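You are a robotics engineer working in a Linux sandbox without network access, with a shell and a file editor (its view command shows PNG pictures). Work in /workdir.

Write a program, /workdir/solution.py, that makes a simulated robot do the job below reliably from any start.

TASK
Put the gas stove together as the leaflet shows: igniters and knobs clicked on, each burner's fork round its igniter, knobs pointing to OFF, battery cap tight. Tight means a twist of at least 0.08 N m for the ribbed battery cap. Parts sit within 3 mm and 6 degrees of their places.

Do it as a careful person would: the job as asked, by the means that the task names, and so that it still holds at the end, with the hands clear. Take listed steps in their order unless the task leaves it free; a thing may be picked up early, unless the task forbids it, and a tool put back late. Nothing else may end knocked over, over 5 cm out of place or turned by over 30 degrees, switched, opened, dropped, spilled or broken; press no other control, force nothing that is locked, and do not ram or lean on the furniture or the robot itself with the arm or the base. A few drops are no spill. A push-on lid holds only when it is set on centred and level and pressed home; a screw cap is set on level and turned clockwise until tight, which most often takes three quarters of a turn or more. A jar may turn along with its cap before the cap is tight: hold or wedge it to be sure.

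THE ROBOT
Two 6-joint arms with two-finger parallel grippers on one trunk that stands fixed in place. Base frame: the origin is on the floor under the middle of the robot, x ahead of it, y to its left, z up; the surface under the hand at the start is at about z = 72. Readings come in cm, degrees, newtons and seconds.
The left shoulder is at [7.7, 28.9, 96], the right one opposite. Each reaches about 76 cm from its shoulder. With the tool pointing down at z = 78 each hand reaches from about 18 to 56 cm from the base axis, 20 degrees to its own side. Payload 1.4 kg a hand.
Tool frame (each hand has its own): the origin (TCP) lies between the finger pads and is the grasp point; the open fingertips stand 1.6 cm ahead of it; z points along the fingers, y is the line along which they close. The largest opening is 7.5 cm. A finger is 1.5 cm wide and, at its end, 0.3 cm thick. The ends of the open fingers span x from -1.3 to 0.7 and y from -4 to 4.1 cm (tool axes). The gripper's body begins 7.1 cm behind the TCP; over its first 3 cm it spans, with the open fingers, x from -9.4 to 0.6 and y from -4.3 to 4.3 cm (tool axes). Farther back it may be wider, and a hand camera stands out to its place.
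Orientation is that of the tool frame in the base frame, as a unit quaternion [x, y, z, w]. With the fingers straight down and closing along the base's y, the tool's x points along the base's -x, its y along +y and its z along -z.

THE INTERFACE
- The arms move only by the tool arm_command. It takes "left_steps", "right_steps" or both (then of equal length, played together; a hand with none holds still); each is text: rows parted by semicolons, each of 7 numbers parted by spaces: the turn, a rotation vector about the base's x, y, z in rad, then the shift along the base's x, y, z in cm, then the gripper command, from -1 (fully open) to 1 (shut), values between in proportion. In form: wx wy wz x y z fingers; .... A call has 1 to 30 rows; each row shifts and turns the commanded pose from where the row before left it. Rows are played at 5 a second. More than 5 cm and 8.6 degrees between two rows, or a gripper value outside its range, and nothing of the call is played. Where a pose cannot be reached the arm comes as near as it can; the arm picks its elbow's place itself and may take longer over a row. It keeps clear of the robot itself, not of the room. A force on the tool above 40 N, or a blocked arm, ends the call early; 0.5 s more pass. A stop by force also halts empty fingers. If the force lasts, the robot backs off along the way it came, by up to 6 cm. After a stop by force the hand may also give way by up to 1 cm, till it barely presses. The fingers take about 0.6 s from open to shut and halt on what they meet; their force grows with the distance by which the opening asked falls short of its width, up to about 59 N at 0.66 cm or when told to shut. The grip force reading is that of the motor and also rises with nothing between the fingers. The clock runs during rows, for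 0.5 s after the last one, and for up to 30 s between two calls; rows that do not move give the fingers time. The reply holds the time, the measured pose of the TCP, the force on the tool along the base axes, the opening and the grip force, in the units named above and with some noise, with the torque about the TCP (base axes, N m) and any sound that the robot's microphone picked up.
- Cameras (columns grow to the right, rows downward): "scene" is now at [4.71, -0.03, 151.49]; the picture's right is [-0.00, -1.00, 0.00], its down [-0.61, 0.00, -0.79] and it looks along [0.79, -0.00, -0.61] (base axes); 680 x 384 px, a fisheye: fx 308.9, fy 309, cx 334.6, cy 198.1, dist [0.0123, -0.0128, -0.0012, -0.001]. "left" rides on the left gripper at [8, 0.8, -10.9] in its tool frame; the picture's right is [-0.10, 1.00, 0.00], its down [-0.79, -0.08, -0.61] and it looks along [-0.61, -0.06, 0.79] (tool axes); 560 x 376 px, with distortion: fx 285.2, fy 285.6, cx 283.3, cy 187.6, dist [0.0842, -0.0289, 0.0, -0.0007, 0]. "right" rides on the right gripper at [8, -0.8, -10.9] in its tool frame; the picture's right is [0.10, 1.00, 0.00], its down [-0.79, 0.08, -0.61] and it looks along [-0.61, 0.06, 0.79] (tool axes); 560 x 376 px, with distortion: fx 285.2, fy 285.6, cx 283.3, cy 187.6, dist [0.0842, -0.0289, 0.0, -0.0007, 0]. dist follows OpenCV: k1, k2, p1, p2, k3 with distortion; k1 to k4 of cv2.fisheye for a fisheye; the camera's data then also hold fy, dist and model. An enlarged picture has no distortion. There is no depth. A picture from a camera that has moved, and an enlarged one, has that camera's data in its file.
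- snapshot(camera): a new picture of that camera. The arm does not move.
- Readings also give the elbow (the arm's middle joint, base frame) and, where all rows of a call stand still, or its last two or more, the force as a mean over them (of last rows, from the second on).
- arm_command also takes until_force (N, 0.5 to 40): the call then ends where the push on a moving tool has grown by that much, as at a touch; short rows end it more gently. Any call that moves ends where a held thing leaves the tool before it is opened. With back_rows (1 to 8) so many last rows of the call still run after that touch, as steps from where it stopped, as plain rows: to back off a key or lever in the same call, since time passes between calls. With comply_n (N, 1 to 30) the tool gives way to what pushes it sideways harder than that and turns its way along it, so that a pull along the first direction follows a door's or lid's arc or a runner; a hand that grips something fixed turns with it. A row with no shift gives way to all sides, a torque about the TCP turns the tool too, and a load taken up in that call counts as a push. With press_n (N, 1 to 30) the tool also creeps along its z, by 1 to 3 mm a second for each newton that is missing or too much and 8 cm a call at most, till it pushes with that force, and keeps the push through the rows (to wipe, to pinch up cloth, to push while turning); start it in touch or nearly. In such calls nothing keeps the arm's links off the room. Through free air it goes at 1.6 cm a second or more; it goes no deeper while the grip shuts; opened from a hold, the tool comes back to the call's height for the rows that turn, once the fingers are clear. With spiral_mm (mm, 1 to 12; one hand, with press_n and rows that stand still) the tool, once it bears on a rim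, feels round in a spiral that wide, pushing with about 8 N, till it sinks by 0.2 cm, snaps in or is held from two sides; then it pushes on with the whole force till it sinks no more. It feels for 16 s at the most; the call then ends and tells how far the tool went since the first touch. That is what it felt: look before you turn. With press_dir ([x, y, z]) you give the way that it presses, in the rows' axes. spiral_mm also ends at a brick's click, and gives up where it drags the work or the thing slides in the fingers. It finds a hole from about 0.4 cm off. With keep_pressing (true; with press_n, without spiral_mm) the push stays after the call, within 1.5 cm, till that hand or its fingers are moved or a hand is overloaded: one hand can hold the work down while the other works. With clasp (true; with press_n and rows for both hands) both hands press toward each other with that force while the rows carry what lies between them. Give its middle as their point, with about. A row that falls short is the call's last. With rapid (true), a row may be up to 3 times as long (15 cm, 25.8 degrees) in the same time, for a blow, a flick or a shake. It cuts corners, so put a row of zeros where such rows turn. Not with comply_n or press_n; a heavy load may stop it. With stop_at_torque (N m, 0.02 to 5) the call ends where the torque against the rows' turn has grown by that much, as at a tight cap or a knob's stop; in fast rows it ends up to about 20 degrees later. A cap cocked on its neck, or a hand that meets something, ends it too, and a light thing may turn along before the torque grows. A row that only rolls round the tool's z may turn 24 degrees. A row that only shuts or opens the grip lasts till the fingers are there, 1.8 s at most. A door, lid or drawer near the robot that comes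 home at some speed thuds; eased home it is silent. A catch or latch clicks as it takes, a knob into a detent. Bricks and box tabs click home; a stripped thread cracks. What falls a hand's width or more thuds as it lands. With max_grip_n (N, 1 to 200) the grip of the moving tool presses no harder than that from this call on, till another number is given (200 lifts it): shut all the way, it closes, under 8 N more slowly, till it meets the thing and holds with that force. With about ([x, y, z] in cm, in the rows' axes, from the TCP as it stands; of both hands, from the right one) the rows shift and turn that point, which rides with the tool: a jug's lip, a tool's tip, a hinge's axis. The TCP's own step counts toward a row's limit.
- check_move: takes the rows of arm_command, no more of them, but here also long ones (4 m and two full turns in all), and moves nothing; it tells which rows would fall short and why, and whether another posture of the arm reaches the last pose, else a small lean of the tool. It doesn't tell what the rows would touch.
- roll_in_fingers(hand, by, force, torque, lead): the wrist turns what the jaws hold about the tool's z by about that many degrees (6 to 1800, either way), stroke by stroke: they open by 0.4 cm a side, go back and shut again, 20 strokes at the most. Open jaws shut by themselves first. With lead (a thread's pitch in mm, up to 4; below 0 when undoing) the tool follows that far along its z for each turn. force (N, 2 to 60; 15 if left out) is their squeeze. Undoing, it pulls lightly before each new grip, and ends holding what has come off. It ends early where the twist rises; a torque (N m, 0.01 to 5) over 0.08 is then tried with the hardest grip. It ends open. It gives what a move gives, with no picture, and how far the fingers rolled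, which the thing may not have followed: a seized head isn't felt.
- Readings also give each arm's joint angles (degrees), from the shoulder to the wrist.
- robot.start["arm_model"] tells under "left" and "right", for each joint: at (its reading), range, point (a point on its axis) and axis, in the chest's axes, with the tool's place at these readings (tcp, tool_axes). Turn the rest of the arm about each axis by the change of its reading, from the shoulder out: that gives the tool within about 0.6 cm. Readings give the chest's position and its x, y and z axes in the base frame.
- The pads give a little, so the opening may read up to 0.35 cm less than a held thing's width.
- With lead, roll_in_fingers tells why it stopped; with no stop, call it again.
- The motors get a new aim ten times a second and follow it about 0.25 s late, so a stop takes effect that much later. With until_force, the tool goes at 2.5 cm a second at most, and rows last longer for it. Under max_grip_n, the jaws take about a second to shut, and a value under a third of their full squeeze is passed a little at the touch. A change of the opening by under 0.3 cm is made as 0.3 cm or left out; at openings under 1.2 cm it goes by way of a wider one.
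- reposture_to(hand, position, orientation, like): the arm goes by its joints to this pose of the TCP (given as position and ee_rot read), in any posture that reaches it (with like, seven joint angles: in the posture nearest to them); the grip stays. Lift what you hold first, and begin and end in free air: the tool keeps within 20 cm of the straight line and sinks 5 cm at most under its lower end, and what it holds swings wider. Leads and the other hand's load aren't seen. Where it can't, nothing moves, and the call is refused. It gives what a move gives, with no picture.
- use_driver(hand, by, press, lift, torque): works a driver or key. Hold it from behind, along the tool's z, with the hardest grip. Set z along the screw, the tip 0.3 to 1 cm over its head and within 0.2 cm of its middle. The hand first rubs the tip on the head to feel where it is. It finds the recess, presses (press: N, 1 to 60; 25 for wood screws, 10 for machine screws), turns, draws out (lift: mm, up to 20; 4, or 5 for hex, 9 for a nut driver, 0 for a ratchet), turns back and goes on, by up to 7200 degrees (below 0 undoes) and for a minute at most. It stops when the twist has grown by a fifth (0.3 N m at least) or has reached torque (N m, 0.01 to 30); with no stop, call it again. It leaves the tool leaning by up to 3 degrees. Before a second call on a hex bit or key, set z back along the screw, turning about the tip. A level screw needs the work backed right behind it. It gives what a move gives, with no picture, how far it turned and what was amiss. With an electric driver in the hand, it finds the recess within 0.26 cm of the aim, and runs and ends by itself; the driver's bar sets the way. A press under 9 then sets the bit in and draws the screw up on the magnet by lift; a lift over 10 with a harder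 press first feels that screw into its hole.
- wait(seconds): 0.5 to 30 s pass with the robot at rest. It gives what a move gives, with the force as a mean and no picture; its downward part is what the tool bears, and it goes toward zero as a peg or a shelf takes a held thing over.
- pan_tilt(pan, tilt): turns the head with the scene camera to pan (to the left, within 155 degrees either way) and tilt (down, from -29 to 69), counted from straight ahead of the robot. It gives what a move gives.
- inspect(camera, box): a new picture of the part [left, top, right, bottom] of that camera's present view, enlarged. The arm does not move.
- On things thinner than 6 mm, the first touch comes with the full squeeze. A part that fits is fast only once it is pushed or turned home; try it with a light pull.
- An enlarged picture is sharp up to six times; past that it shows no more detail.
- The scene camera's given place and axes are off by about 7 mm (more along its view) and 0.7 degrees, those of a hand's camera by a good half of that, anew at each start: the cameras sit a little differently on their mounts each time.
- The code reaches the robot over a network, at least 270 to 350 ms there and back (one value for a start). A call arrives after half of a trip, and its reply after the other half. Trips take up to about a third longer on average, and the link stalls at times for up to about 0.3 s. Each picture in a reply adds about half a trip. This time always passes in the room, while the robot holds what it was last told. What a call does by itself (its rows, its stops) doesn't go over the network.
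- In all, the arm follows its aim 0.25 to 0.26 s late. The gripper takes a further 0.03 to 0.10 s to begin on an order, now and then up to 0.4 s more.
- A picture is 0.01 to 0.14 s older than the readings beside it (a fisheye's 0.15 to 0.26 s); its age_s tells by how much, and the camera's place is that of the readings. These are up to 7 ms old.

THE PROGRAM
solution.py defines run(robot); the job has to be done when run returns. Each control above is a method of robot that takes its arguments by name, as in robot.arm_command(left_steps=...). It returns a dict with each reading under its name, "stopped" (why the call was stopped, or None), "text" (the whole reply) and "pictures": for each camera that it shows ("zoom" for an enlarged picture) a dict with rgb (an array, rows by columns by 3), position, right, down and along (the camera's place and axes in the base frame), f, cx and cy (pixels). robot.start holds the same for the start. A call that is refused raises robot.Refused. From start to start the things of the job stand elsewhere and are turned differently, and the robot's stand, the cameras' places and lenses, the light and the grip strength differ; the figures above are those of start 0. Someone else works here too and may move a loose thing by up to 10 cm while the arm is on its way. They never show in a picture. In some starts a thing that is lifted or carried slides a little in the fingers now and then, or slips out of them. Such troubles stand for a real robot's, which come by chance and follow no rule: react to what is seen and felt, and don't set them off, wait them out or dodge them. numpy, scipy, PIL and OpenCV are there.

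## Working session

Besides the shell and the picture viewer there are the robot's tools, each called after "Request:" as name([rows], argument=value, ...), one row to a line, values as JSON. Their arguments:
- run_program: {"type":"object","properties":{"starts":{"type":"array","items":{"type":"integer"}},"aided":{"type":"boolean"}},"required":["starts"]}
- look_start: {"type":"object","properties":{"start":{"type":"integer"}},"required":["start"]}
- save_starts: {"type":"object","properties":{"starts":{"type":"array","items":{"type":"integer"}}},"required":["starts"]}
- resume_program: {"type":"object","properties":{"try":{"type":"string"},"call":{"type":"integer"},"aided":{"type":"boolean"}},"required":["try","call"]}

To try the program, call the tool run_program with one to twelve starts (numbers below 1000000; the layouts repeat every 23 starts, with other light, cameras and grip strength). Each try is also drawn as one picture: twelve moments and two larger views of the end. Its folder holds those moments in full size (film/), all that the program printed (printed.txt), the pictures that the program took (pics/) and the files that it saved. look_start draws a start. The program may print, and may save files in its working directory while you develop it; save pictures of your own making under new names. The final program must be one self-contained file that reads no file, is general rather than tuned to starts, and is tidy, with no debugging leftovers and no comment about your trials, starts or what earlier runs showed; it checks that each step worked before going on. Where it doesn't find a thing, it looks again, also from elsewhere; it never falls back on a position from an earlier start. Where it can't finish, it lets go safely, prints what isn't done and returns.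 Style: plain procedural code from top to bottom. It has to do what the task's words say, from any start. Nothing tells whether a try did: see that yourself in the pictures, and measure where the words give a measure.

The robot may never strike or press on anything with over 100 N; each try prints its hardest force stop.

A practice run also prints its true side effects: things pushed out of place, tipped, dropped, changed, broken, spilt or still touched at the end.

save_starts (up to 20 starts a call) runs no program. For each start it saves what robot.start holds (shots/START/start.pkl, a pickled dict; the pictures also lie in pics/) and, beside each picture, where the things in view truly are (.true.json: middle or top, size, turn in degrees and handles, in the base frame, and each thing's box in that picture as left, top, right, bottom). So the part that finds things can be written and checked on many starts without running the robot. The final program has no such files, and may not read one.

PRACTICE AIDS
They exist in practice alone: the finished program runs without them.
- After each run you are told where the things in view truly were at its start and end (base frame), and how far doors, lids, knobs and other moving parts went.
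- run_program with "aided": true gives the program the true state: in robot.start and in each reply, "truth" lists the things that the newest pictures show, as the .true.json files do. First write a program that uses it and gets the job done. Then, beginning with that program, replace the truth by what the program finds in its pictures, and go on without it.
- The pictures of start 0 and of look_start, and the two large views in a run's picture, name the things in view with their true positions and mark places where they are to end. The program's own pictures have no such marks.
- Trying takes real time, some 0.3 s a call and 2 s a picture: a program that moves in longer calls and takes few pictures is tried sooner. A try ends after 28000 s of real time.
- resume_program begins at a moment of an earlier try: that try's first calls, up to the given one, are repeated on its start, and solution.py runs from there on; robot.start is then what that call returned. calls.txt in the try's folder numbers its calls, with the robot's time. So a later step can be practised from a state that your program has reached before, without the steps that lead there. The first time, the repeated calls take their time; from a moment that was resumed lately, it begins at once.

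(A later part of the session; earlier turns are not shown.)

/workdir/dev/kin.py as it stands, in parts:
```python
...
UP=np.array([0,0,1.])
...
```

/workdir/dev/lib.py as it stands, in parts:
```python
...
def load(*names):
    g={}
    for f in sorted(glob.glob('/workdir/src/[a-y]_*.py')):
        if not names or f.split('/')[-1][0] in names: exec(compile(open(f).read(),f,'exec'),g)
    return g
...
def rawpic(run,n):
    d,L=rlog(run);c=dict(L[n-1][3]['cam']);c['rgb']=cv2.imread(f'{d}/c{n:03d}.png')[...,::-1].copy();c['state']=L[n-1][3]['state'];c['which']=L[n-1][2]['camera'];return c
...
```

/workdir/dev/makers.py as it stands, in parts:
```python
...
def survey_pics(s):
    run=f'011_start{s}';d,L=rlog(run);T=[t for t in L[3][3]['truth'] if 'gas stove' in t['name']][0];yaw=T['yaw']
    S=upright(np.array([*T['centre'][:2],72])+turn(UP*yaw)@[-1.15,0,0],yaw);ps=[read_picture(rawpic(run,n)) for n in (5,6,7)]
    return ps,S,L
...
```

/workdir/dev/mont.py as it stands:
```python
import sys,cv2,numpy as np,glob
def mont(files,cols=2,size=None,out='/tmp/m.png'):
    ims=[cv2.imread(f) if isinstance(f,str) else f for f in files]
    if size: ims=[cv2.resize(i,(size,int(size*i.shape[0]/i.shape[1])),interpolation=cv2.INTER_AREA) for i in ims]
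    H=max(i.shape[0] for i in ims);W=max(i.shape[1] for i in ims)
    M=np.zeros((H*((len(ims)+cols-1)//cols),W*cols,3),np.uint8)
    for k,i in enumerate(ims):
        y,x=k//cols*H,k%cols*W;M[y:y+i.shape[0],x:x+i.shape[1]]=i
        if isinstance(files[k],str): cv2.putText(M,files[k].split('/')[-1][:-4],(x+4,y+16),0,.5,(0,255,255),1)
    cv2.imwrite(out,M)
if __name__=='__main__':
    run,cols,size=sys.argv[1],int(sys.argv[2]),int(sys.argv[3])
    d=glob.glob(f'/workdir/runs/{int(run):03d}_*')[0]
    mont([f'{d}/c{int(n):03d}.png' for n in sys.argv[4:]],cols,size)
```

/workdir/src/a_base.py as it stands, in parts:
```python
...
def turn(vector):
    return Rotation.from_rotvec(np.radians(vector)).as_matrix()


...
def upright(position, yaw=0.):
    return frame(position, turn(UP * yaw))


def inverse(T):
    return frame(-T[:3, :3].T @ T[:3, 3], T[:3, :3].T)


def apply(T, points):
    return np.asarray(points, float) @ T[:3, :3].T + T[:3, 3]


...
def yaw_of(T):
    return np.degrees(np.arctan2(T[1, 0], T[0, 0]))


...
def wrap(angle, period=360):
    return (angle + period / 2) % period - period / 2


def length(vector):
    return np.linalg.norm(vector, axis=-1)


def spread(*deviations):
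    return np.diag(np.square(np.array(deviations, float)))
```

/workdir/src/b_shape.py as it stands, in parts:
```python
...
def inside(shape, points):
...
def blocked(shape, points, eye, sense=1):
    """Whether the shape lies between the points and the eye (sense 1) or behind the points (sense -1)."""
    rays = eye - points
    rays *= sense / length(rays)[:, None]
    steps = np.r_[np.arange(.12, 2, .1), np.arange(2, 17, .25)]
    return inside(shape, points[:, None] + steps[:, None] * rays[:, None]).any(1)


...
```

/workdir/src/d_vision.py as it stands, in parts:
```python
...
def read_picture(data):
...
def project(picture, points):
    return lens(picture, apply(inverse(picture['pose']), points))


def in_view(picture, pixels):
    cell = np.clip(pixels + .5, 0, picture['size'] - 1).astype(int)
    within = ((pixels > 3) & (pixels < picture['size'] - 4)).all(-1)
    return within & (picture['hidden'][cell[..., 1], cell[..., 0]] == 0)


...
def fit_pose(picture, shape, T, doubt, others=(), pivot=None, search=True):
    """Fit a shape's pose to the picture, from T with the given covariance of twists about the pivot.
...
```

View /tmp/m.png

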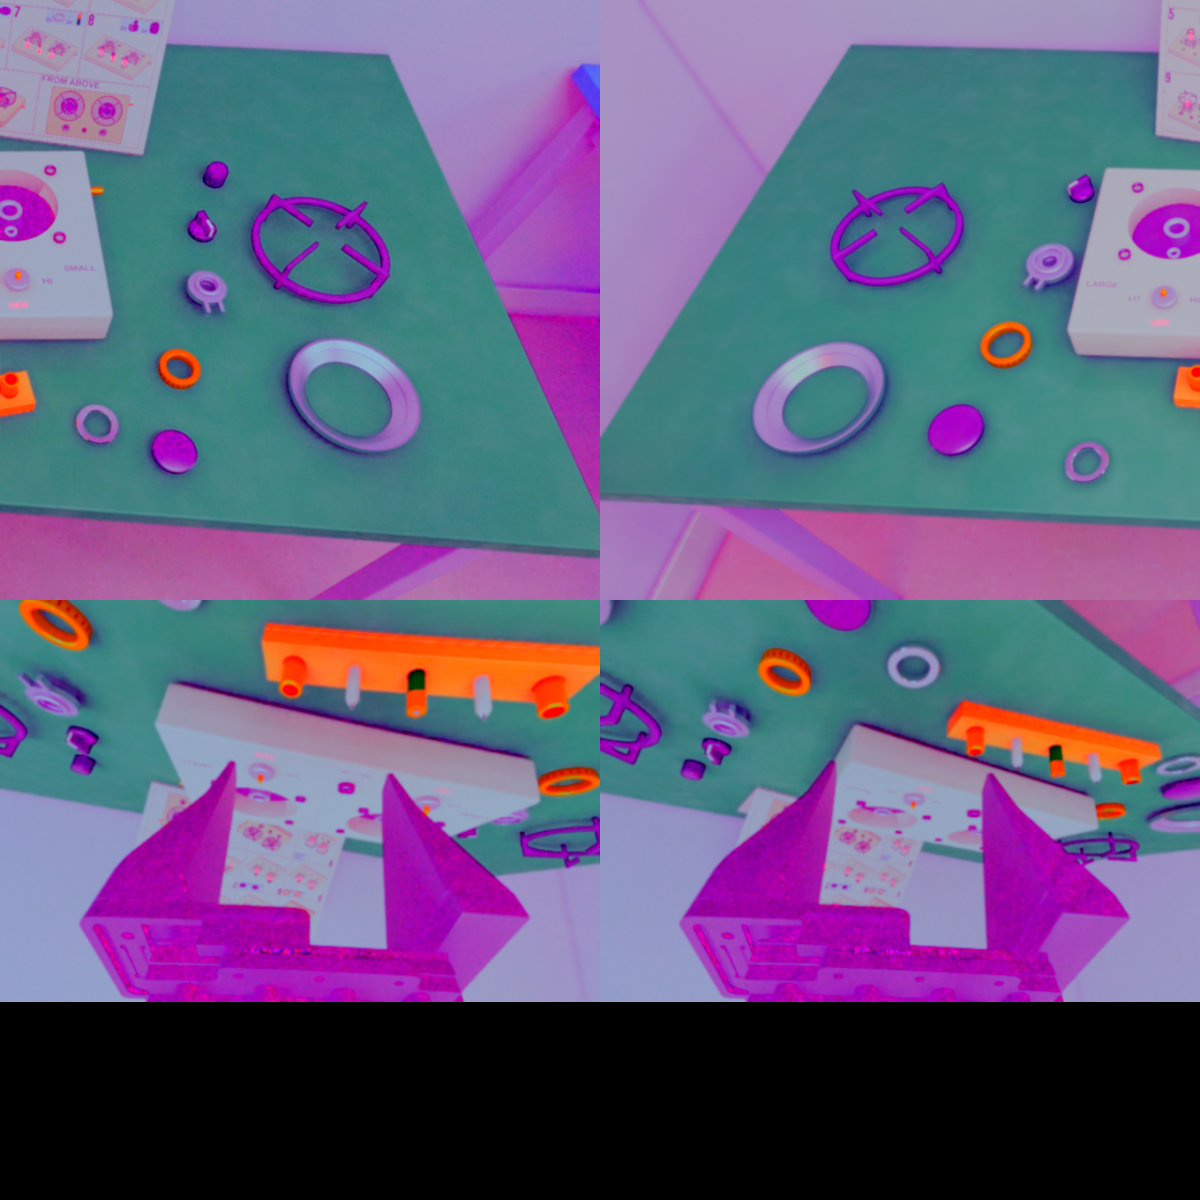

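```bash
cd /workdir/src; df -h /workdir | tail -1; cat > e_find.py <<'EOF'
# ---------------------------------------------------------------- finding things

def colours(picture):
    """Masks of the table, and of light, black and brass things, judged against the table's own colour."""
    if 'colours' not in picture:
        rgb = picture['rgb'] + 2
        green = (rgb[..., 1] > 1.1 * rgb[..., 0]) & (rgb[..., 1] > 1.05 * rgb[..., 2])
        red, light, blue = np.log(rgb / np.median(rgb[green] if green.any() else rgb[0], 0)).transpose(2, 0, 1)
        black, tinted = light < -.8, red - light > .11
        brass = tinted & (blue - red < -.55)
        picture['colours'] = dict(table=~black & ~tinted, black=black & ~brass, brass=brass, light=tinted & ~black & ~brass)
    return picture['colours']


def share_of(picture, colour, points):
    """The share of the points that show a colour; a point out of sight counts as a third."""
    pixels = project(picture, points)
    cell = np.clip(pixels + .5, 0, picture['size'] - 1).astype(int)
    return np.where(in_view(picture, pixels), colours(picture)[colour][cell[..., 1], cell[..., 0]], .33).mean(-1)


def samples(shape):
    """Points just under a shape's upper faces, and points in the air around it."""
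    if 'body' not in shape:
        reach = shape['radius'] + 1.4
        points = np.random.default_rng(0).uniform((-reach, -reach, 0), (reach, reach, shape['height']), (60000, 3))
        solid = inside(shape, points)
        shape['body'] = points[solid & ~inside(shape, points + UP * .2) & (points[:, 2] > .4 * shape['height'])][:70]
        beside = [inside(shape, points + .7 * np.array([np.cos(a), np.sin(a), 0])) for a in np.arange(8) * np.pi / 4]
        shape['air'] = points[~solid & np.any(beside, 0)][:200]
    return shape['body'], shape['air']


def likeness(picture, kind, places, yaw):
    """From -1 to 1, how well the colours at these nearby places match a thing of this kind."""
    shape, R = SHAPES[kind], turn(UP * yaw)
    body, air = samples(shape)
    eye = (picture['pose'][:3, 3] - places.mean(0)) @ R
    air = air[~blocked(shape, air, eye) & ~blocked(shape, air, eye, -1)]
    return (share_of(picture, shape['colour'], places[:, None] + body @ R.T)
            + share_of(picture, 'table', places[:, None] + air @ R.T) - 1)


def table_grid(middle, reach, step):
    x, y = np.meshgrid(np.arange(-reach, reach, step), np.arange(-reach, reach, step))
    return np.c_[middle[0] + x.ravel(), middle[1] + y.ravel(), np.full(x.size, TABLE)]


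def pointer_contrast(picture, T):
    """How much brighter a knob's fin is on the side where its pointer should be."""
    line = np.array([(0, y, 2.6) for y in (-1.3, -.9, -.5, .5, .9, 1.3)])
    cell = np.clip(project(picture, apply(T, line)) + .5, 0, picture['size'] - 1).astype(int)
    brightness = picture['rgb'][cell[:, 1], cell[:, 0], 1]
    return np.log((brightness[:3].mean() + 5) / (brightness[3:].mean() + 5))


def refine(picture, kind, place, yaw):
    """The pose of a thing that stands on the table near a place, and how sure that is."""
    shape, results = SHAPES[kind], []
    for extra in {'knob': (0, 180)}.get(kind, (0,)):
        T, share, _ = fit_pose(picture, shape, upright(place, yaw + extra), spread(.2, .2, 12, .3, .3, .1))
        results.append((share + (.2 * np.sign(pointer_contrast(picture, T)) - .2 if kind == 'knob' else 0), T))
    return max(results, key=lambda result: result[0])


def sightings(picture, kind, grid):
    """Likely poses of things of a kind on the table, each with its merit."""
    shape, found = SHAPES[kind], []
    step = {'rack': 6, 'pan support': 15}.get(kind, 30)
    for yaw in np.arange(0, 180 if kind == 'knob' else shape['period'] or 1, step):
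        body = samples(shape)[0][:10] @ turn(UP * yaw).T
        places = grid[share_of(picture, shape['colour'], grid[:, None] + body) > .55]
        places = places[share_of(picture, 'table', places[:, None] + samples(shape)[1][:16] @ turn(UP * yaw).T) > .2]
        cells = np.round(places[:, :2] / (.14 * (picture['pose'][2, 3] - TABLE))) @ (1, 1000)
        for cell in np.unique(cells):
            near = places[cells == cell]
            found += [(merit, place, yaw) for merit, place in zip(likeness(picture, kind, near, yaw), near) if merit > .4]
    chosen = []
    for merit, place, yaw in sorted(found, key=lambda item: -item[0]):
        if len(chosen) < 4 and all(length(place - other[:3, 3]) > shape['radius'] for _, other in chosen):
            share, T = refine(picture, kind, place, yaw)
            chosen.append((share + likeness(picture, kind, T[None, :3, 3], yaw_of(T))[0], T))
    return chosen


def find_things(pictures, wanted, grid):
    """Poses of the wanted kinds (a list, with repeats) among the grid's places, the surest first."""
    found = []
    for picture in pictures:
        places = grid[in_view(picture, project(picture, grid))]
        found += [(merit, kind, T) for kind in set(wanted) for merit, T in sightings(picture, kind, places)]
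    things, wanted = [], list(wanted)
    for merit, kind, T in sorted(found, key=lambda item: -item[0]):
        free = all(length(T[:3, 3] - thing['pose'][:3, 3]) > 2.5 for thing in things)
        note('sighting', kind, merit, T[:3, 3], yaw_of(T), free and kind in wanted, level=2)  # dev
        if merit > 1.1 and kind in wanted and free:
            wanted.remove(kind)
            things.append(dict(kind=kind, pose=T))
    return things


def find_stove(picture):
    """The stove's rough pose: a light top with two dark wells, and free table in front and at the sides."""
    top = [(x, y, TOP) for x in (-18.5, 0, 18.5) for y in (-11.5, -4, 3.7, 11.5)] + [(x, -4, TOP) for x in (-10, 10)]
    floor = [(x + a, BURNER_Y + b, 3) for x in (-10, 10) for a, b in ((-3, 1), (3, 1), (-2, 3.5), (2, 3.5))]
    around = [(x, y, TOP) for x in (-22.5, 22.5) for y in (-8, 0, 10)] + [(x, -14.5, 0) for x in (-18, -14, 14, 18)]
    grid, best = table_grid((50, 0), 80, 1.), (-1, None)
    grid = grid[share_of(picture, 'light', grid[:, None] + np.array(top)[5:7]) > .4]
    for yaw in range(-150, -29, 5):
        merit = sum(share_of(picture, colour, grid[:, None] + np.array(points) @ turn(UP * yaw).T)
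                    for colour, points in (('light', top), ('black', floor), ('table', around))) / 3
        if len(grid) and merit.max() > best[0]:
            best = merit.max(), upright(grid[merit > merit.max() - .01].mean(0), yaw)
    return best


EOF
cd ../dev; cat > t5.py <<'EOF'
from lib import *
import makers
g=load('a','b','c','d','e');globals().update({k:v for k,v in g.items() if not k.startswith('__')})
N=[]
g['note']=lambda *a,level=0:N.append(a)
ALL=['rack','battery cap']+2*['drip ring','bezel','knob','pan support']+[s+k for s in('large ','small ') for k in('burner head','flame ring','burner cap')]
for s in map(int,sys.argv[1:]):
    ps,S,L=makers.survey_pics(s);t=time.time();w=read_picture(rawpic(f'011_start{s}',4));m,T=find_stove(w);T2,q,_=fit_pose(ps[1],SHAPES['stove'],T,spread(.8,.8,3,1.2,1.2,1))
    S=upright([*T2[:2,3],72],yaw_of(T2));E=S@inverse(T2)
    for p in ps:p['pose']=E@p['pose']
    N.clear();th=find_things(ps,ALL,table_grid(S[:3,3],70,.45));t=time.time()-t
    print(s,'stove',round(m,2),round(q,2),(T[:3,3]-T2[:3,3]).round(1),'n',len(th),'t',round(t,1),'min ok',[(a[1],round(a[2],2)) for a in N if a[5] and a[2]>1.1][-2:],'best other',[(a[1],round(a[2],2),a[3].round()) for a in N if all(length(a[3]-x['pose'][:3,3])>2.5 or x['kind']!=a[1] for x in th)][:3])
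    print('    ',[(x['kind'],x['pose'][:2,3].round(1).tolist(),round(min(length(x['pose'][:2,3]-(6,y)) for y in(30,-30)),1),round(wrap(yaw_of(x['pose'])-yaw_of(S)))) for x in th if x['kind'] in('knob','battery cap')])
EOF
python3 t5.py 0 1 2 3 4 5 6 7 8 10 2>&1 | sed 's/np.float64//g'
```

```text
/dev/vda        252G  1.7G   80G   3% /
0 stove 1.0 0.99 [ 1.6  0.4 -0.9] n 16 t 29.4 min ok [('knob', (1.35)), ('pan support', (1.34))] best other [('knob', (1.32), array([69., 36., 72.])), ('knob', (1.31), array([ 78., -32.,  72.])), ('knob', (1.28), array([69., 36., 72.]))]
     [('battery cap', [77.4, -31.8], (71.5), 81), ('knob', [69.4, -36.1], (63.7), -48), ('knob', [66.4, 45.5], (62.4), 35)]
1 stove 1.0 1.0 [-0.1  0.2  0.6] n 16 t 27.2 min ok [('knob', (1.33)), ('rack', (1.3))] best other [('knob', (1.28), array([ 65., -24.,  72.])), ('small burner head', (1.27), array([ 37., -17.,  72.])), ('knob', (1.24), array([ 65., -25.,  72.]))]
     [('battery cap', [65.1, -24.5], (59.4), 93), ('knob', [64.2, 32.8], (58.3), -88), ('knob', [74.1, -22.2], (68.6), 79)]
2 stove 1.0 1.0 [-0.6  0.7  0.1] n 15 t 25.5 min ok [('pan support', (1.24)), ('knob', (1.14))] best other [('knob', (1.3), array([ 77., -18.,  72.])), ('bezel', (1.29), array([ 57., -11.,  72.])), ('small burner head', (1.21), array([35., -1., 72.]))]
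     [('battery cap', [76.9, -18.1], (71.9), 86), ('knob', [70.6, 62.2], (72.2), 57)]
3 stove 1.0 1.0 [ 0.2  0.4 -0.4] n 16 t 29.2 min ok [('rack', (1.44)), ('pan support', (1.37))] best other [('knob', (1.46), array([72., 37., 72.])), ('knob', (1.3), array([ 77., -35.,  72.])), ('knob', (1.29), array([ 77., -35.,  72.]))]
     [('battery cap', [76.9, -34.6], (71.0), 86), ('knob', [68.6, -23.7], (63.0), 55), ('knob', [65.8, 51.6], (63.5), 151)]
4 stove 1.0 0.99 [-0.5  0.7  0.2] n 16 t 29.2 min ok [('knob', (1.36)), ('rack', (1.36))] best other [('knob', (1.4), array([ 75., -25.,  72.])), ('bezel', (1.25), array([ 59., -21.,  72.])), ('battery cap', (1.25), array([ 66., -44.,  72.]))]
     [('battery cap', [76.4, -25.9], (70.5), 90), ('knob', [65.2, -31.8], (59.2), -38), ('knob', [65.5, 43.0], (60.9), 43)]
5 stove 1.0 0.99 [ 2.   0.5 -0.2] n 16 t 30.6 min ok [('pan support', (1.28)), ('rack', (1.21))] best other [('knob', (1.3), array([70., 49., 72.])), ('knob', (1.29), array([ 76., -36.,  72.])), ('small burner head', (1.27), array([34., -8., 72.]))]
     [('battery cap', [75.7, -35.8], (69.9), 90), ('knob', [74.6, 28.4], (68.6), -43), ('knob', [69.2, -23.5], (63.5), 89)]
6 stove 0.97 0.99 [ 1.1  0.7 -1. ] n 16 t 28.8 min ok [('small burner head', (1.39)), ('rack', (1.29))] best other [('knob', (1.37), array([67., 44., 72.])), ('knob', (1.36), array([ 66., -36.,  72.])), ('knob', (1.33), array([ 68., -25.,  72.]))]
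     [('battery cap', [76.8, -28.8], (70.8), 95), ('knob', [67.5, 32.3], (61.5), -54), ('knob', [62.6, 54.1], (61.5), 136)]
7 stove 1.0 1.0 [ 0.6  0.6 -0.3] n 16 t 28.9 min ok [('rack', (1.45)), ('knob', (1.34))] best other [('knob', (1.33), array([ 74., -28.,  72.])), ('knob', (1.33), array([ 75., -28.,  72.])), ('knob', (1.33), array([ 74., -28.,  72.]))]
     [('battery cap', [74.0, -27.7], (68.0), 91), ('knob', [68.4, 29.3], (62.4), -27), ('knob', [71.5, 41.6], (66.5), 40)]
8 stove 1.0 1.0 [ 2.3  0.3 -1.6] n 16 t 28.4 min ok [('rack', (1.48)), ('knob', (1.24))] best other [('small burner head', (1.28), array([36., 25., 72.])), ('small burner head', (1.26), array([36., 25., 72.])), ('knob', (1.22), array([ 76., -32.,  72.]))]
     [('battery cap', [76.9, -32.3], (70.9), 91), ('knob', [64.9, -20.4], (59.7), 72), ('knob', [70.3, 36.0], (64.6), -56)]
10 stove 0.89 0.99 [ 1.7  0.7 -1.8] n 10 t 24.2 min ok [('knob', (1.35)), ('knob', (1.23))] best other [('small burner head', (1.44), array([21., 58., 72.])), ('small burner head', (1.4), array([21., 58., 72.])), ('knob', (1.37), array([63.,  3., 72.]))]
     [('battery cap', [62.5, 2.9], (62.6), 94), ('knob', [45.9, 91.6], (73.4), 150), ('knob', [52.3, 82.4], (69.9), -12)]
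```

```bash
cd /workdir; ls; ls src dev runs; wc -l src/*; cat src/a_base.py src/b_shape.py
```

```text
dev
pics
runs
shots
solution.py
src
start0
dev:
ba.py
crop.py
e1.py
e2.py
e3.py
e4.py
e5.py
e6.py
e7.py
e8.py
explib.py
fingfit.py
kin.py
kin0.py
lib.py
makers.py
mk.sh
mont.py
stove_ba.py
t1.py
t2.py
t3.py
t4.py
t5.py
vis0.py

runs:
002_start1
003_start0
004_start0
005_start0
006_start0
007_start0
008_start0
009_start0
009_start5
010_start0
011_start0
011_start1
011_start10
011_start2
011_start3
011_start4
011_start5
011_start6
011_start7
011_start8
012_start0

src:
a_base.py
b_shape.py
c_parts.py
d_vision.py
e_find.py
   68 src/a_base.py
   88 src/b_shape.py
  111 src/c_parts.py
  133 src/d_vision.py
  116 src/e_find.py
  516 total
"""Assemble the gas stove in the order of its leaflet. Lengths are in cm and angles in degrees."""
import cv2
import numpy as np
from scipy.spatial.transform import Rotation

UP = np.array([0., 0., 1.])
TABLE = 72.
SIDE = {'left': 1, 'right': -1}


# ---------------------------------------------------------------- frames

def turn(vector):
    return Rotation.from_rotvec(np.radians(vector)).as_matrix()


def turn_of(R):
    return np.degrees(Rotation.from_matrix(R).as_rotvec())


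def frame(position=(0, 0, 0), R=np.eye(3)):
    T = np.eye(4)
    T[:3, :3], T[:3, 3] = R, position
    return T


def upright(position, yaw=0.):
    return frame(position, turn(UP * yaw))


def inverse(T):
    return frame(-T[:3, :3].T @ T[:3, 3], T[:3, :3].T)


def apply(T, points):
    return np.asarray(points, float) @ T[:3, :3].T + T[:3, 3]


def twist(x, pivot=np.zeros(3)):
    """The motion that turns by x[:3] about the pivot and shifts by x[3:]."""
    R = turn(x[:3])
    return frame(pivot - R @ pivot + x[3:], R)


def twist_of(T, pivot=np.zeros(3)):
    return np.r_[turn_of(T[:3, :3]), apply(T, pivot) - pivot]


def yaw_of(T):
    return np.degrees(np.arctan2(T[1, 0], T[0, 0]))


def lean_of(T):
    return np.degrees(np.arccos(np.clip(T[2, 2], -1, 1)))


def wrap(angle, period=360):
    return (angle + period / 2) % period - period / 2


def length(vector):
    return np.linalg.norm(vector, axis=-1)


def spread(*deviations):
    return np.diag(np.square(np.array(deviations, float)))


# ---------------------------------------------------------------- shapes

GRAIN = .02


def raster(polygon):
    """A polygon as a bitmap, slightly shrunk so that its own edges never hide behind it."""
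    polygon = np.array(polygon, float)
    corner = polygon.min(0) - .2
    cells = np.round((polygon - corner) / GRAIN).astype(np.int32)
    bitmap = np.zeros(cells.max(0)[::-1] + 10, np.uint8)
    cv2.fillPoly(bitmap, [cells], 1)
    return corner, cv2.erode(bitmap, np.ones((5, 5))) > 0


def make_shape(colour, radius, height, profile=None, plates=(), rings=(), walls=(), lines=(), period=0, axes=((0, 0),)):
    """profile: (r, z) polygon turned about each of the axes; plates: ((a, z) polygon, half thickness, yaw, offset).
    rings (x, y, r, z, side), walls (x, y, r, z0, z1) and lines (start, end, side) are the edges that pictures show.
    A side of 1 or -1 keeps an edge only where it faces toward or away from the eye. Of a black shape
    only the outline shows, and its painted lines, whose side is None."""
    step = np.clip(radius / 14, .12, .5)
    points, tangents, sides = [], [], []
    for x, y, r, z, side in rings:
        a = np.linspace(0, 2 * np.pi, max(20, int(2 * np.pi * r / step)), endpoint=False)
        points.append(np.c_[x + r * np.cos(a), y + r * np.sin(a), z + 0 * a])
        tangents.append(np.c_[-np.sin(a), np.cos(a), 0 * a])
        sides += [side] * len(a)
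    for start, end, side in lines:
        along = np.subtract(end, start)
        count = max(2, int(length(along) / step))
        points.append(start + np.outer((np.arange(count) + .5) / count, along))
        tangents.append(np.tile(along / length(along), (count, 1)))
        sides += [side] * count
    return dict(colour=colour, radius=radius, height=height, period=period, walls=walls, axes=axes,
                points=np.vstack(points), tangents=np.vstack(tangents),
                sides=np.array([side or 0 for side in sides]), painted=np.array([side is None for side in sides]),
                profile=profile and raster(profile),
                plates=[(raster(polygon), half, turn(UP * yaw), offset) for polygon, half, yaw, offset in plates])


def lookup(bitmap, a, z):
    corner, cells = bitmap
    return cells[np.clip(((z - corner[1]) / GRAIN + .5).astype(int), 0, cells.shape[0] - 1),
                 np.clip(((a - corner[0]) / GRAIN + .5).astype(int), 0, cells.shape[1] - 1)]


def inside(shape, points):
    hit = (points[..., 2] > 0) & (points[..., 2] < shape['height']) & (length(points[..., :2]) < shape['radius'] + 2)
    near = points[hit]
    solid = np.zeros(len(near), bool)
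    for axis in shape['axes'] if shape['profile'] else ():
        solid |= lookup(shape['profile'], length(near[:, :2] - axis), near[:, 2])
    for bitmap, half, R, offset in shape['plates']:
        local = near @ R
        solid |= (np.abs(local[:, 1] - offset) < half - .04) & lookup(bitmap, local[:, 0], local[:, 2])
    hit[hit] = solid
    return hit


def blocked(shape, points, eye, sense=1):
    """Whether the shape lies between the points and the eye (sense 1) or behind the points (sense -1)."""
    rays = eye - points
    rays *= sense / length(rays)[:, None]
    steps = np.r_[np.arange(.12, 2, .1), np.arange(2, 17, .25)]
    return inside(shape, points[:, None] + steps[:, None] * rays[:, None]).any(1)


def edges(shape, eye):
    """Points and tangents of the edges that an eye sees, in the shape's frame."""
    away = (eye - shape['points'])[:, :2]
    facing = np.sum(np.cross(shape['tangents'], UP)[:, :2] * away, 1) / length(away)
    keep = (shape['sides'] == 0) | (shape['sides'] * facing > .15)
    points, tangents = [shape['points'][keep]], [shape['tangents'][keep]]
    for x, y, r, z0, z1 in shape['walls']:
        away = eye[:2] - (x, y)
        z = np.linspace(z0, z1, max(2, int((z1 - z0) / .12)) + 2)[1:-1]
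        for sense in (1, -1):
            a = np.arctan2(away[1], away[0]) + sense * np.arccos(min(1, r / length(away)))
            points.append(np.c_[x + r * np.cos(a) + 0 * z, y + r * np.sin(a) + 0 * z, z])
            tangents.append(np.tile(UP, (len(z), 1)))
    points, tangents = np.vstack(points), np.vstack(tangents)
    seen = ~blocked(shape, points, eye)
    if shape['colour'] == 'black':
        painted = np.r_[shape['painted'][keep], np.zeros(len(points) - keep.sum(), bool)]
        seen &= painted | ~blocked(shape, points, eye, -1)
    return points[seen], tangents[seen]
```

```bash
cd /workdir; cat src/c_parts.py src/d_vision.py
```

```text
def centred(*items):
    return [(0, 0, *item) for item in items]


def box(a0, a1, z0, z1):
    return [(a0, z0), (a1, z0), (a1, z1), (a0, z1)]


def path(corners, side=0):
    return [(start, end, side) for start, end in zip(corners, corners[1:])]


def plate_edges(outline, half, yaw):
    lines = [line for y in (half, -half) for line in path([(a, y, z) for a, z in outline])]
    lines += [((a, -half, z), (a, half, z), 0) for a, z in outline[1:-1]]
    return [(turn(UP * yaw) @ start, turn(UP * yaw) @ end, side) for start, end, side in lines]


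# The stove's frame: x to its right, y to its back, the origin on the table under its middle.
TOP, BURNER_X, BURNER_Y, PANEL_Y, FOOT = 6., 10., 3.72, -8.088, 5.55
IGNITER_Y = {-1: BURNER_Y - 3.76, 1: BURNER_Y - 3.165}


def stove_shape():
    rings = [(0, PANEL_Y, 1.035, TOP, 1), (0, PANEL_Y, 1.035, TOP + .74, -1)]
    walls = [(0, PANEL_Y, 1.035, TOP + .1, TOP + .64)]
    for side in (-1, 1):
        x, y = side * BURNER_X, BURNER_Y
        rings += [(x, y, 5.966, TOP, 0), (x, y, 5.966, 3, -1), (x, y, 1.613, 4.955, 0), (x, y, .955, 4.805, 0),
                  (x, IGNITER_Y[side], .807, 4.565, 0), (x, IGNITER_Y[side], .34, 4.465, 0),
                  (x, PANEL_Y, 1.455, TOP + .71, -1)]
        walls.append((x, PANEL_Y, .3, TOP + .9, TOP + 1.7))
        for foot in [(x + a, y + b, .778) for a in (-FOOT, FOOT) for b in (-FOOT, FOOT)]:
            rings += [(*foot, TOP, 1), (*foot, TOP + .455, -1)]
            walls.append((*foot, TOP + .05, TOP + .4))
    rim = path([(20.39, -12, 5.9), (20.39, 12, 5.9)], -1) + path([(19, 13, 5.9), (-19, 13, 5.9)], -1)
    rim += path([(-20.39, 12, 5.9), (-20.39, -12, 5.9)], -1)
    well = [(0, 0), (9.2, 0), (9.2, TOP), (5.97, TOP), (5.97, 3), (1.61, 3), (1.61, 4.95), (1.1, 4.95), (1.1, 3), (0, 3)]
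    return make_shape('light', 23, TOP, well, [(box(-20.4, 20.4, 0, TOP), 5, 0, -8)], rings, walls, rim, 360,
                      ((-BURNER_X, BURNER_Y), (BURNER_X, BURNER_Y)))


def head_shape(r):
    fork = [line for side in (1, -1) for line in path(
        [(side * .62, .1 - r, 2.3), (side * .62, -1.37 - r, 2.3), (side * 1.08, -1.37 - r, 2.3), (side * 1.08, .3 - r, 2.3)])]
    profile = [(.95, 0), (1.5, 0), (1.5, 1.3), (r, 1.3), (r, 2.3), (r - .75, 2.3), (r - .75, 2.6), (r - .95, 2.8),
               (r - 1.15, 2.8), (r - 1.15, 2.3), (.95, 2.3)]
    return make_shape('light', r, 2.8, profile, [(box(r - .3, r + 1.37, 1.3, 2.3), .23, -90, y) for y in (.85, -.85)],
                      centred((r, 2.3, 0), (r - 1.16, 2.8, 0), (.94, 2.3, 0)), lines=fork, period=360)


def flame_ring_shape(r):
    return make_shape('brass', r, 1.3, box(r - .635, r, 0, 1.3), walls=centred((r, 0, 1.3)),
                      rings=centred((r - .02, 1.3, 0), (r - .635, 1.2, 1), (r, 0, 1), (r - .635, 0, -1)))


def cap_shape(r):
    return make_shape('black', r, 1.5, [(0, 0), (r - .9, 0), (r - .9, .5), (r, .5), (r, 1.25), (0, 1.5)],
                      rings=centred((r, 1.25, 0), (r, .5, 0)), walls=centred((r, .5, 1.25)))


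def knob_shape():
    fin = [(-1.59, .92), (-1.59, 2.6), (1.59, 2.6), (1.59, .92)]
    pointer = path([(.17, -1.5, 2.61), (.17, -.14, 2.61), (-.17, -.14, 2.61), (-.17, -1.5, 2.61)], None)
    pointer += [((x, -1.62, 1.2), (x, -1.62, 2.45), None) for x in (.17, -.17)]
    return make_shape('black', 1.785, 2.6, box(0, 1.785, 0, .92), [(box(-1.59, 1.59, .5, 2.6), .45, 90, 0)],
                      centred((1.785, 0, 0), (1.785, .92, 0)), centred((1.785, 0, .92)),
                      plate_edges(fin, .45, 90) + pointer, 360)


def support_shape():
    prong = [(8.24, 2.38), (8.24, 4.9), (2.22, 4.9), (2.22, 4.07), (7.21, 4.07), (7.21, 2.38)]
    yaws = (45, 135, 225, 315)
    plates = [(outline, half, yaw, 0) for yaw in yaws for outline, half in ((prong, .284), (box(7.52, 8.18, 0, 2), .33))]
    return make_shape('black', 8.27, 4.9, box(7.37, 8.274, 1.75, 2.38), plates,
                      centred(*[(r, z, 0) for r in (7.37, 8.274) for z in (1.75, 2.38)]),
                      [(x, y, .39, .3, 1.75) for x in (-FOOT, FOOT) for y in (-FOOT, FOOT)],
                      [line for yaw in yaws for line in plate_edges(prong, .284, yaw)], 90)


def fingers_shape(opening):
    outline = [(-4.32, .167, -2.54), (-.84, 0, 1.48), (.47, 0, 1.56), (.47, .29, 1.56), (.47, .77, -1.1), (.47, 1.59, -3.04)]
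    return make_shape('light', 1, 0, lines=[line for side in (1, -1) for line in
                                            path([(x, side * (opening / 2 + y), z) for x, y, z in outline])])


RACK_CORNERS = [(-12, -2), (12, -2), (12, 2), (-12, 2), (-12, -2)]
SHAPES = {
    'stove': stove_shape(),
    'rack': make_shape('brass', 11, 1.8, plates=[(box(-12, 12, 0, 1.8), 2, 0, 0)], period=180,
                       lines=path([(*c, 1.8) for c in RACK_CORNERS]) + path([(*c, 0) for c in RACK_CORNERS], 1)),
    'igniter': make_shape('light', .5, 4.8, [(0, 0), (.28, 0), (.28, .8), (.5, .8), (.5, 3.75), (.3, 4.25), (.1, 4.25),
                                             (.1, 4.8), (0, 4.8)],
                          rings=centred((.5, .8, 1), (.3, 4.25, -1)), walls=centred((.5, .8, 3.75), (.09, 4.35, 4.8))),
    'mixer tube': make_shape('brass', .9, 4, box(.66, .9, 0, 4), walls=centred((.9, .1, 3.9)),
                             rings=centred((.88, 3.97, -1), (.66, 4, 0), (.9, .1, 1))),
    'battery': make_shape('brass', .7, 5, box(0, .7, 0, 4.85), walls=centred((.7, 0, 4.85)),
                          rings=centred((.7, 4.85, 0), (.7, 3.2, 1), (.7, 0, 1))),
    'drip ring': make_shape('light', 6.8, 1.8, [(4.56, 0), (4.9, 0), (6.8, 1.5), (6.8, 1.8), (5.67, 1.4), (4.56, .3)],
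                            rings=centred((6.79, 1.8, 0), (5.67, 1.4, -1), (4.56, .3, 0))),
    'large burner head': head_shape(2.893), 'small burner head': head_shape(2.293),
    'large flame ring': flame_ring_shape(2.835), 'small flame ring': flame_ring_shape(2.235),
    'large burner cap': cap_shape(2.925), 'small burner cap': cap_shape(2.325),
    'bezel': make_shape('light', 2.3, .8, box(1.535, 2.28, 0, .8), rings=centred((2.24, .8, 0), (1.535, .8, 0))),
    'knob': knob_shape(),
    'battery cap': make_shape('black', 1.45, 2.6, [(0, 0), (1.45, 0), (1.45, 2.35), (1.27, 2.6), (0, 2.6)],
                              rings=centred((1.45, 0, 0), (1.45, 2.35, 0), (1.27, 2.6, 0)), walls=centred((1.45, 0, 2.35))),
    'pan support': support_shape(),
}


# ---------------------------------------------------------------- pictures

def read_picture(data):
    R = Rotation.from_matrix(np.column_stack([data['right'], data['down'], data['along']])).as_matrix()
    rgb = np.asarray(data['rgb'], np.float32)
    return dict(pose=frame(data['position'], R), focus=np.array([data['f'], data.get('fy', data['f'])]),
                middle=np.array([data['cx'], data['cy']]), dist=data.get('dist'), model=data.get('model'),
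                rgb=cv2.GaussianBlur(rgb, (0, 0), .8), size=np.array(rgb.shape[1::-1]),
                hidden=np.zeros(rgb.shape[:2], np.uint8))


def lens(picture, points):
    """Pixels of points given in the camera's frame."""
    xy = points[..., :2] / np.maximum(points[..., 2:], 1e-2)
    r2, k = np.sum(xy * xy, -1, keepdims=True), picture['dist']
    if picture['model'] == 'fisheye':
        r = np.sqrt(r2) + 1e-9
        t2 = np.arctan(r) ** 2
        xy = xy * np.sqrt(t2) * (1 + t2 * (k[0] + t2 * (k[1] + t2 * (k[2] + t2 * k[3])))) / r
    elif picture['model'] == 'radial':
        r2, p = np.minimum(r2, 2.2), np.array([k[3], k[2]])
        xy = xy * (1 + r2 * (k[0] + r2 * (k[1] + r2 * k[4])) + 2 * np.clip(xy @ p, -.01, .01)[..., None]) + r2 * p
    return xy * picture['focus'] + picture['middle']


def project(picture, points):
    return lens(picture, apply(inverse(picture['pose']), points))


def in_view(picture, pixels):
    cell = np.clip(pixels + .5, 0, picture['size'] - 1).astype(int)
    within = ((pixels > 3) & (pixels < picture['size'] - 4)).all(-1)
    return within & (picture['hidden'][cell[..., 1], cell[..., 0]] == 0)


def normals(picture, points, tangents):
    pixels = project(picture, points)
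    along = project(picture, points + .01 * tangents) - pixels
    return pixels, along[:, ::-1] * (-1, 1) / (length(along)[:, None] + 1e-12)


def edge_maps(picture, blur):
    """How strongly each pixel lies on an edge, for eight directions of the edge's normal."""
    if 'edges' not in picture:
        gx, gy = (cv2.Sobel(picture['rgb'], cv2.CV_32F, *order) / 8 for order in ((1, 0), (0, 1)))
        xx, xy, yy = (gx * gx).sum(2), (gx * gy).sum(2), (gy * gy).sum(2)
        strength, angle = np.sqrt(xx + yy), np.arctan2(2 * xy, xx - yy) / 2
        strength = strength / (strength + 10)
        picture['edges'] = [np.where(picture['hidden'], .06, strength * np.cos(angle - k * np.pi / 8) ** 8)
                            .astype(np.float32) for k in range(8)]
    grow = np.ones((2 * int(blur / 2 + .5) + 1,) * 2)
    return np.array([cv2.GaussianBlur(cv2.dilate(layer, grow), (0, 0), blur * .7) for layer in picture['edges']])


def find_edges(picture, pixels, across, reach):
    """Along each normal, the offset of the best edge within reach, and whether there is one."""
    offsets = np.arange(-reach - 1, reach + 1.01, .5)
    line = (pixels[:, None] + offsets[:, None] * across[:, None]).astype(np.float32)
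    colours = cv2.remap(picture['rgb'], line[..., 0], line[..., 1], cv2.INTER_CUBIC, borderMode=cv2.BORDER_REPLICATE)
    slope = length(colours[:, 2:] - colours[:, :-2])
    before, here, after = slope[:, :-2], slope[:, 1:-1], slope[:, 2:]
    offsets = offsets[2:-2]
    merit = np.where((here > before) & (here >= after), here * np.exp(-.5 * (offsets / (.6 * reach)) ** 2), 0)
    best = np.arange(len(pixels)), merit.argmax(1)
    fine = .25 * (before - after)[best] / np.minimum((before - 2 * here + after)[best], -1e-6)
    return offsets[best[1]] + np.clip(fine, -.5, .5), (merit[best] > 2.5) & in_view(picture, pixels)


def visible_edges(picture, shape, T, others):
    eye = picture['pose'][:3, 3]
    points, tangents = edges(shape, apply(inverse(T), eye))
    points, tangents = apply(T, points), tangents @ T[:3, :3].T
    seen = apply(inverse(picture['pose']), points)[:, 2] > 3
    for other, place in others:
        seen &= ~blocked(other, apply(inverse(place), points), apply(inverse(place), eye))
    return points[seen], tangents[seen]


def search_pose(picture, points, tangents, doubt, pivot):
    """The motion, drawn from the doubt and narrowed in rounds, that best lays the points on the picture's edges."""
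    random = np.random.default_rng(0)
    pixels, across = normals(picture, points, tangents)
    keep = np.flatnonzero((np.abs(pixels - picture['size'] / 2) < picture['size'] * .6).all(1))
    if len(keep) < 12:
        return np.zeros(6)
    keep = random.permutation(keep)[:220]
    layer = np.round(np.arctan2(across[keep, 1], across[keep, 0]) / (np.pi / 8)).astype(int) % 8
    root, weight, view = np.linalg.cholesky(doubt).T, np.linalg.inv(doubt), inverse(picture['pose'])
    tries, blur, scale = random.normal(size=(2000, 6)) @ root * 1.2, None, .4
    tries[0] = 0
    while True:
        moved = (points[keep] - pivot) @ turn(tries[:, :3]).transpose(0, 2, 1) + (pivot + tries[:, None, 3:])
        where = lens(picture, apply(view, moved))
        blur = np.clip(np.median(length(where - pixels[keep])) / 5, 2.5, 12) if blur is None else blur * .6
        cell = np.clip(where + .5, 0, picture['size'] - 1).astype(int)
        score = edge_maps(picture, blur)[layer, cell[..., 1], cell[..., 0]]
        score = np.where((np.abs(cell - where) < 1).all(-1), score, .06).mean(1)
        best = tries[np.argsort(.002 * np.sum(tries @ weight * tries, 1) - score)[:20]]
        if blur < 1.6:
            return best[0]
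        tries = np.vstack([best, np.repeat(best, 45, 0) + random.normal(size=(900, 6)) @ root * scale])
        scale *= .5


def fit_pose(picture, shape, T, doubt, others=(), pivot=None, search=True):
    """Fit a shape's pose to the picture, from T with the given covariance of twists about the pivot.
    Gives the pose, the share of its edges that the picture confirms, and the information gained."""
    pivot = apply(T, UP * shape['height'] / 2) if pivot is None else pivot
    x, weight, start = np.zeros(6), np.linalg.inv(doubt), T
    if search:
        x = search_pose(picture, *visible_edges(picture, shape, T, others), doubt, pivot)
    zoom = np.clip(picture['focus'][0] / 600, 1, 1.6)
    for reach in np.array([5, 3.5, 2.5, 2.5]) * zoom:
        T = twist(x, pivot) @ start
        if reach > 3 * zoom:
            points, tangents = visible_edges(picture, shape, T, others)
            points, tangents = apply(start @ inverse(T), points), tangents @ T[:3, :3] @ start[:3, :3].T
        if len(points) < 12:
            return start, 0., np.zeros((6, 6))
        pixels, across = normals(picture, apply(twist(x, pivot), points), tangents @ turn(x[:3]).T)
        offsets, found = find_edges(picture, pixels, across, reach)
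        goal = pixels + offsets[:, None] * across
        for _ in range(3):
            misses = [np.sum((project(picture, apply(twist(x + dx, pivot), points)) - goal) * across, 1)[found]
                      for dx in np.vstack([np.zeros(6), 1e-3 * np.eye(6)])]
            slopes = (np.array(misses[1:]) - misses[0]) / 1e-3
            trust = 1 / (1 + (misses[0] / (.25 * reach)) ** 2) / zoom ** 2
            information = slopes * trust @ slopes.T
            x = x - np.linalg.solve(information + weight, slopes @ (trust * misses[0]) + weight @ x)
    share = np.sum(np.abs(misses[0]) < .8 * zoom) / max(in_view(picture, pixels).sum(), 25)
    return twist(x, pivot) @ start, share, information
```

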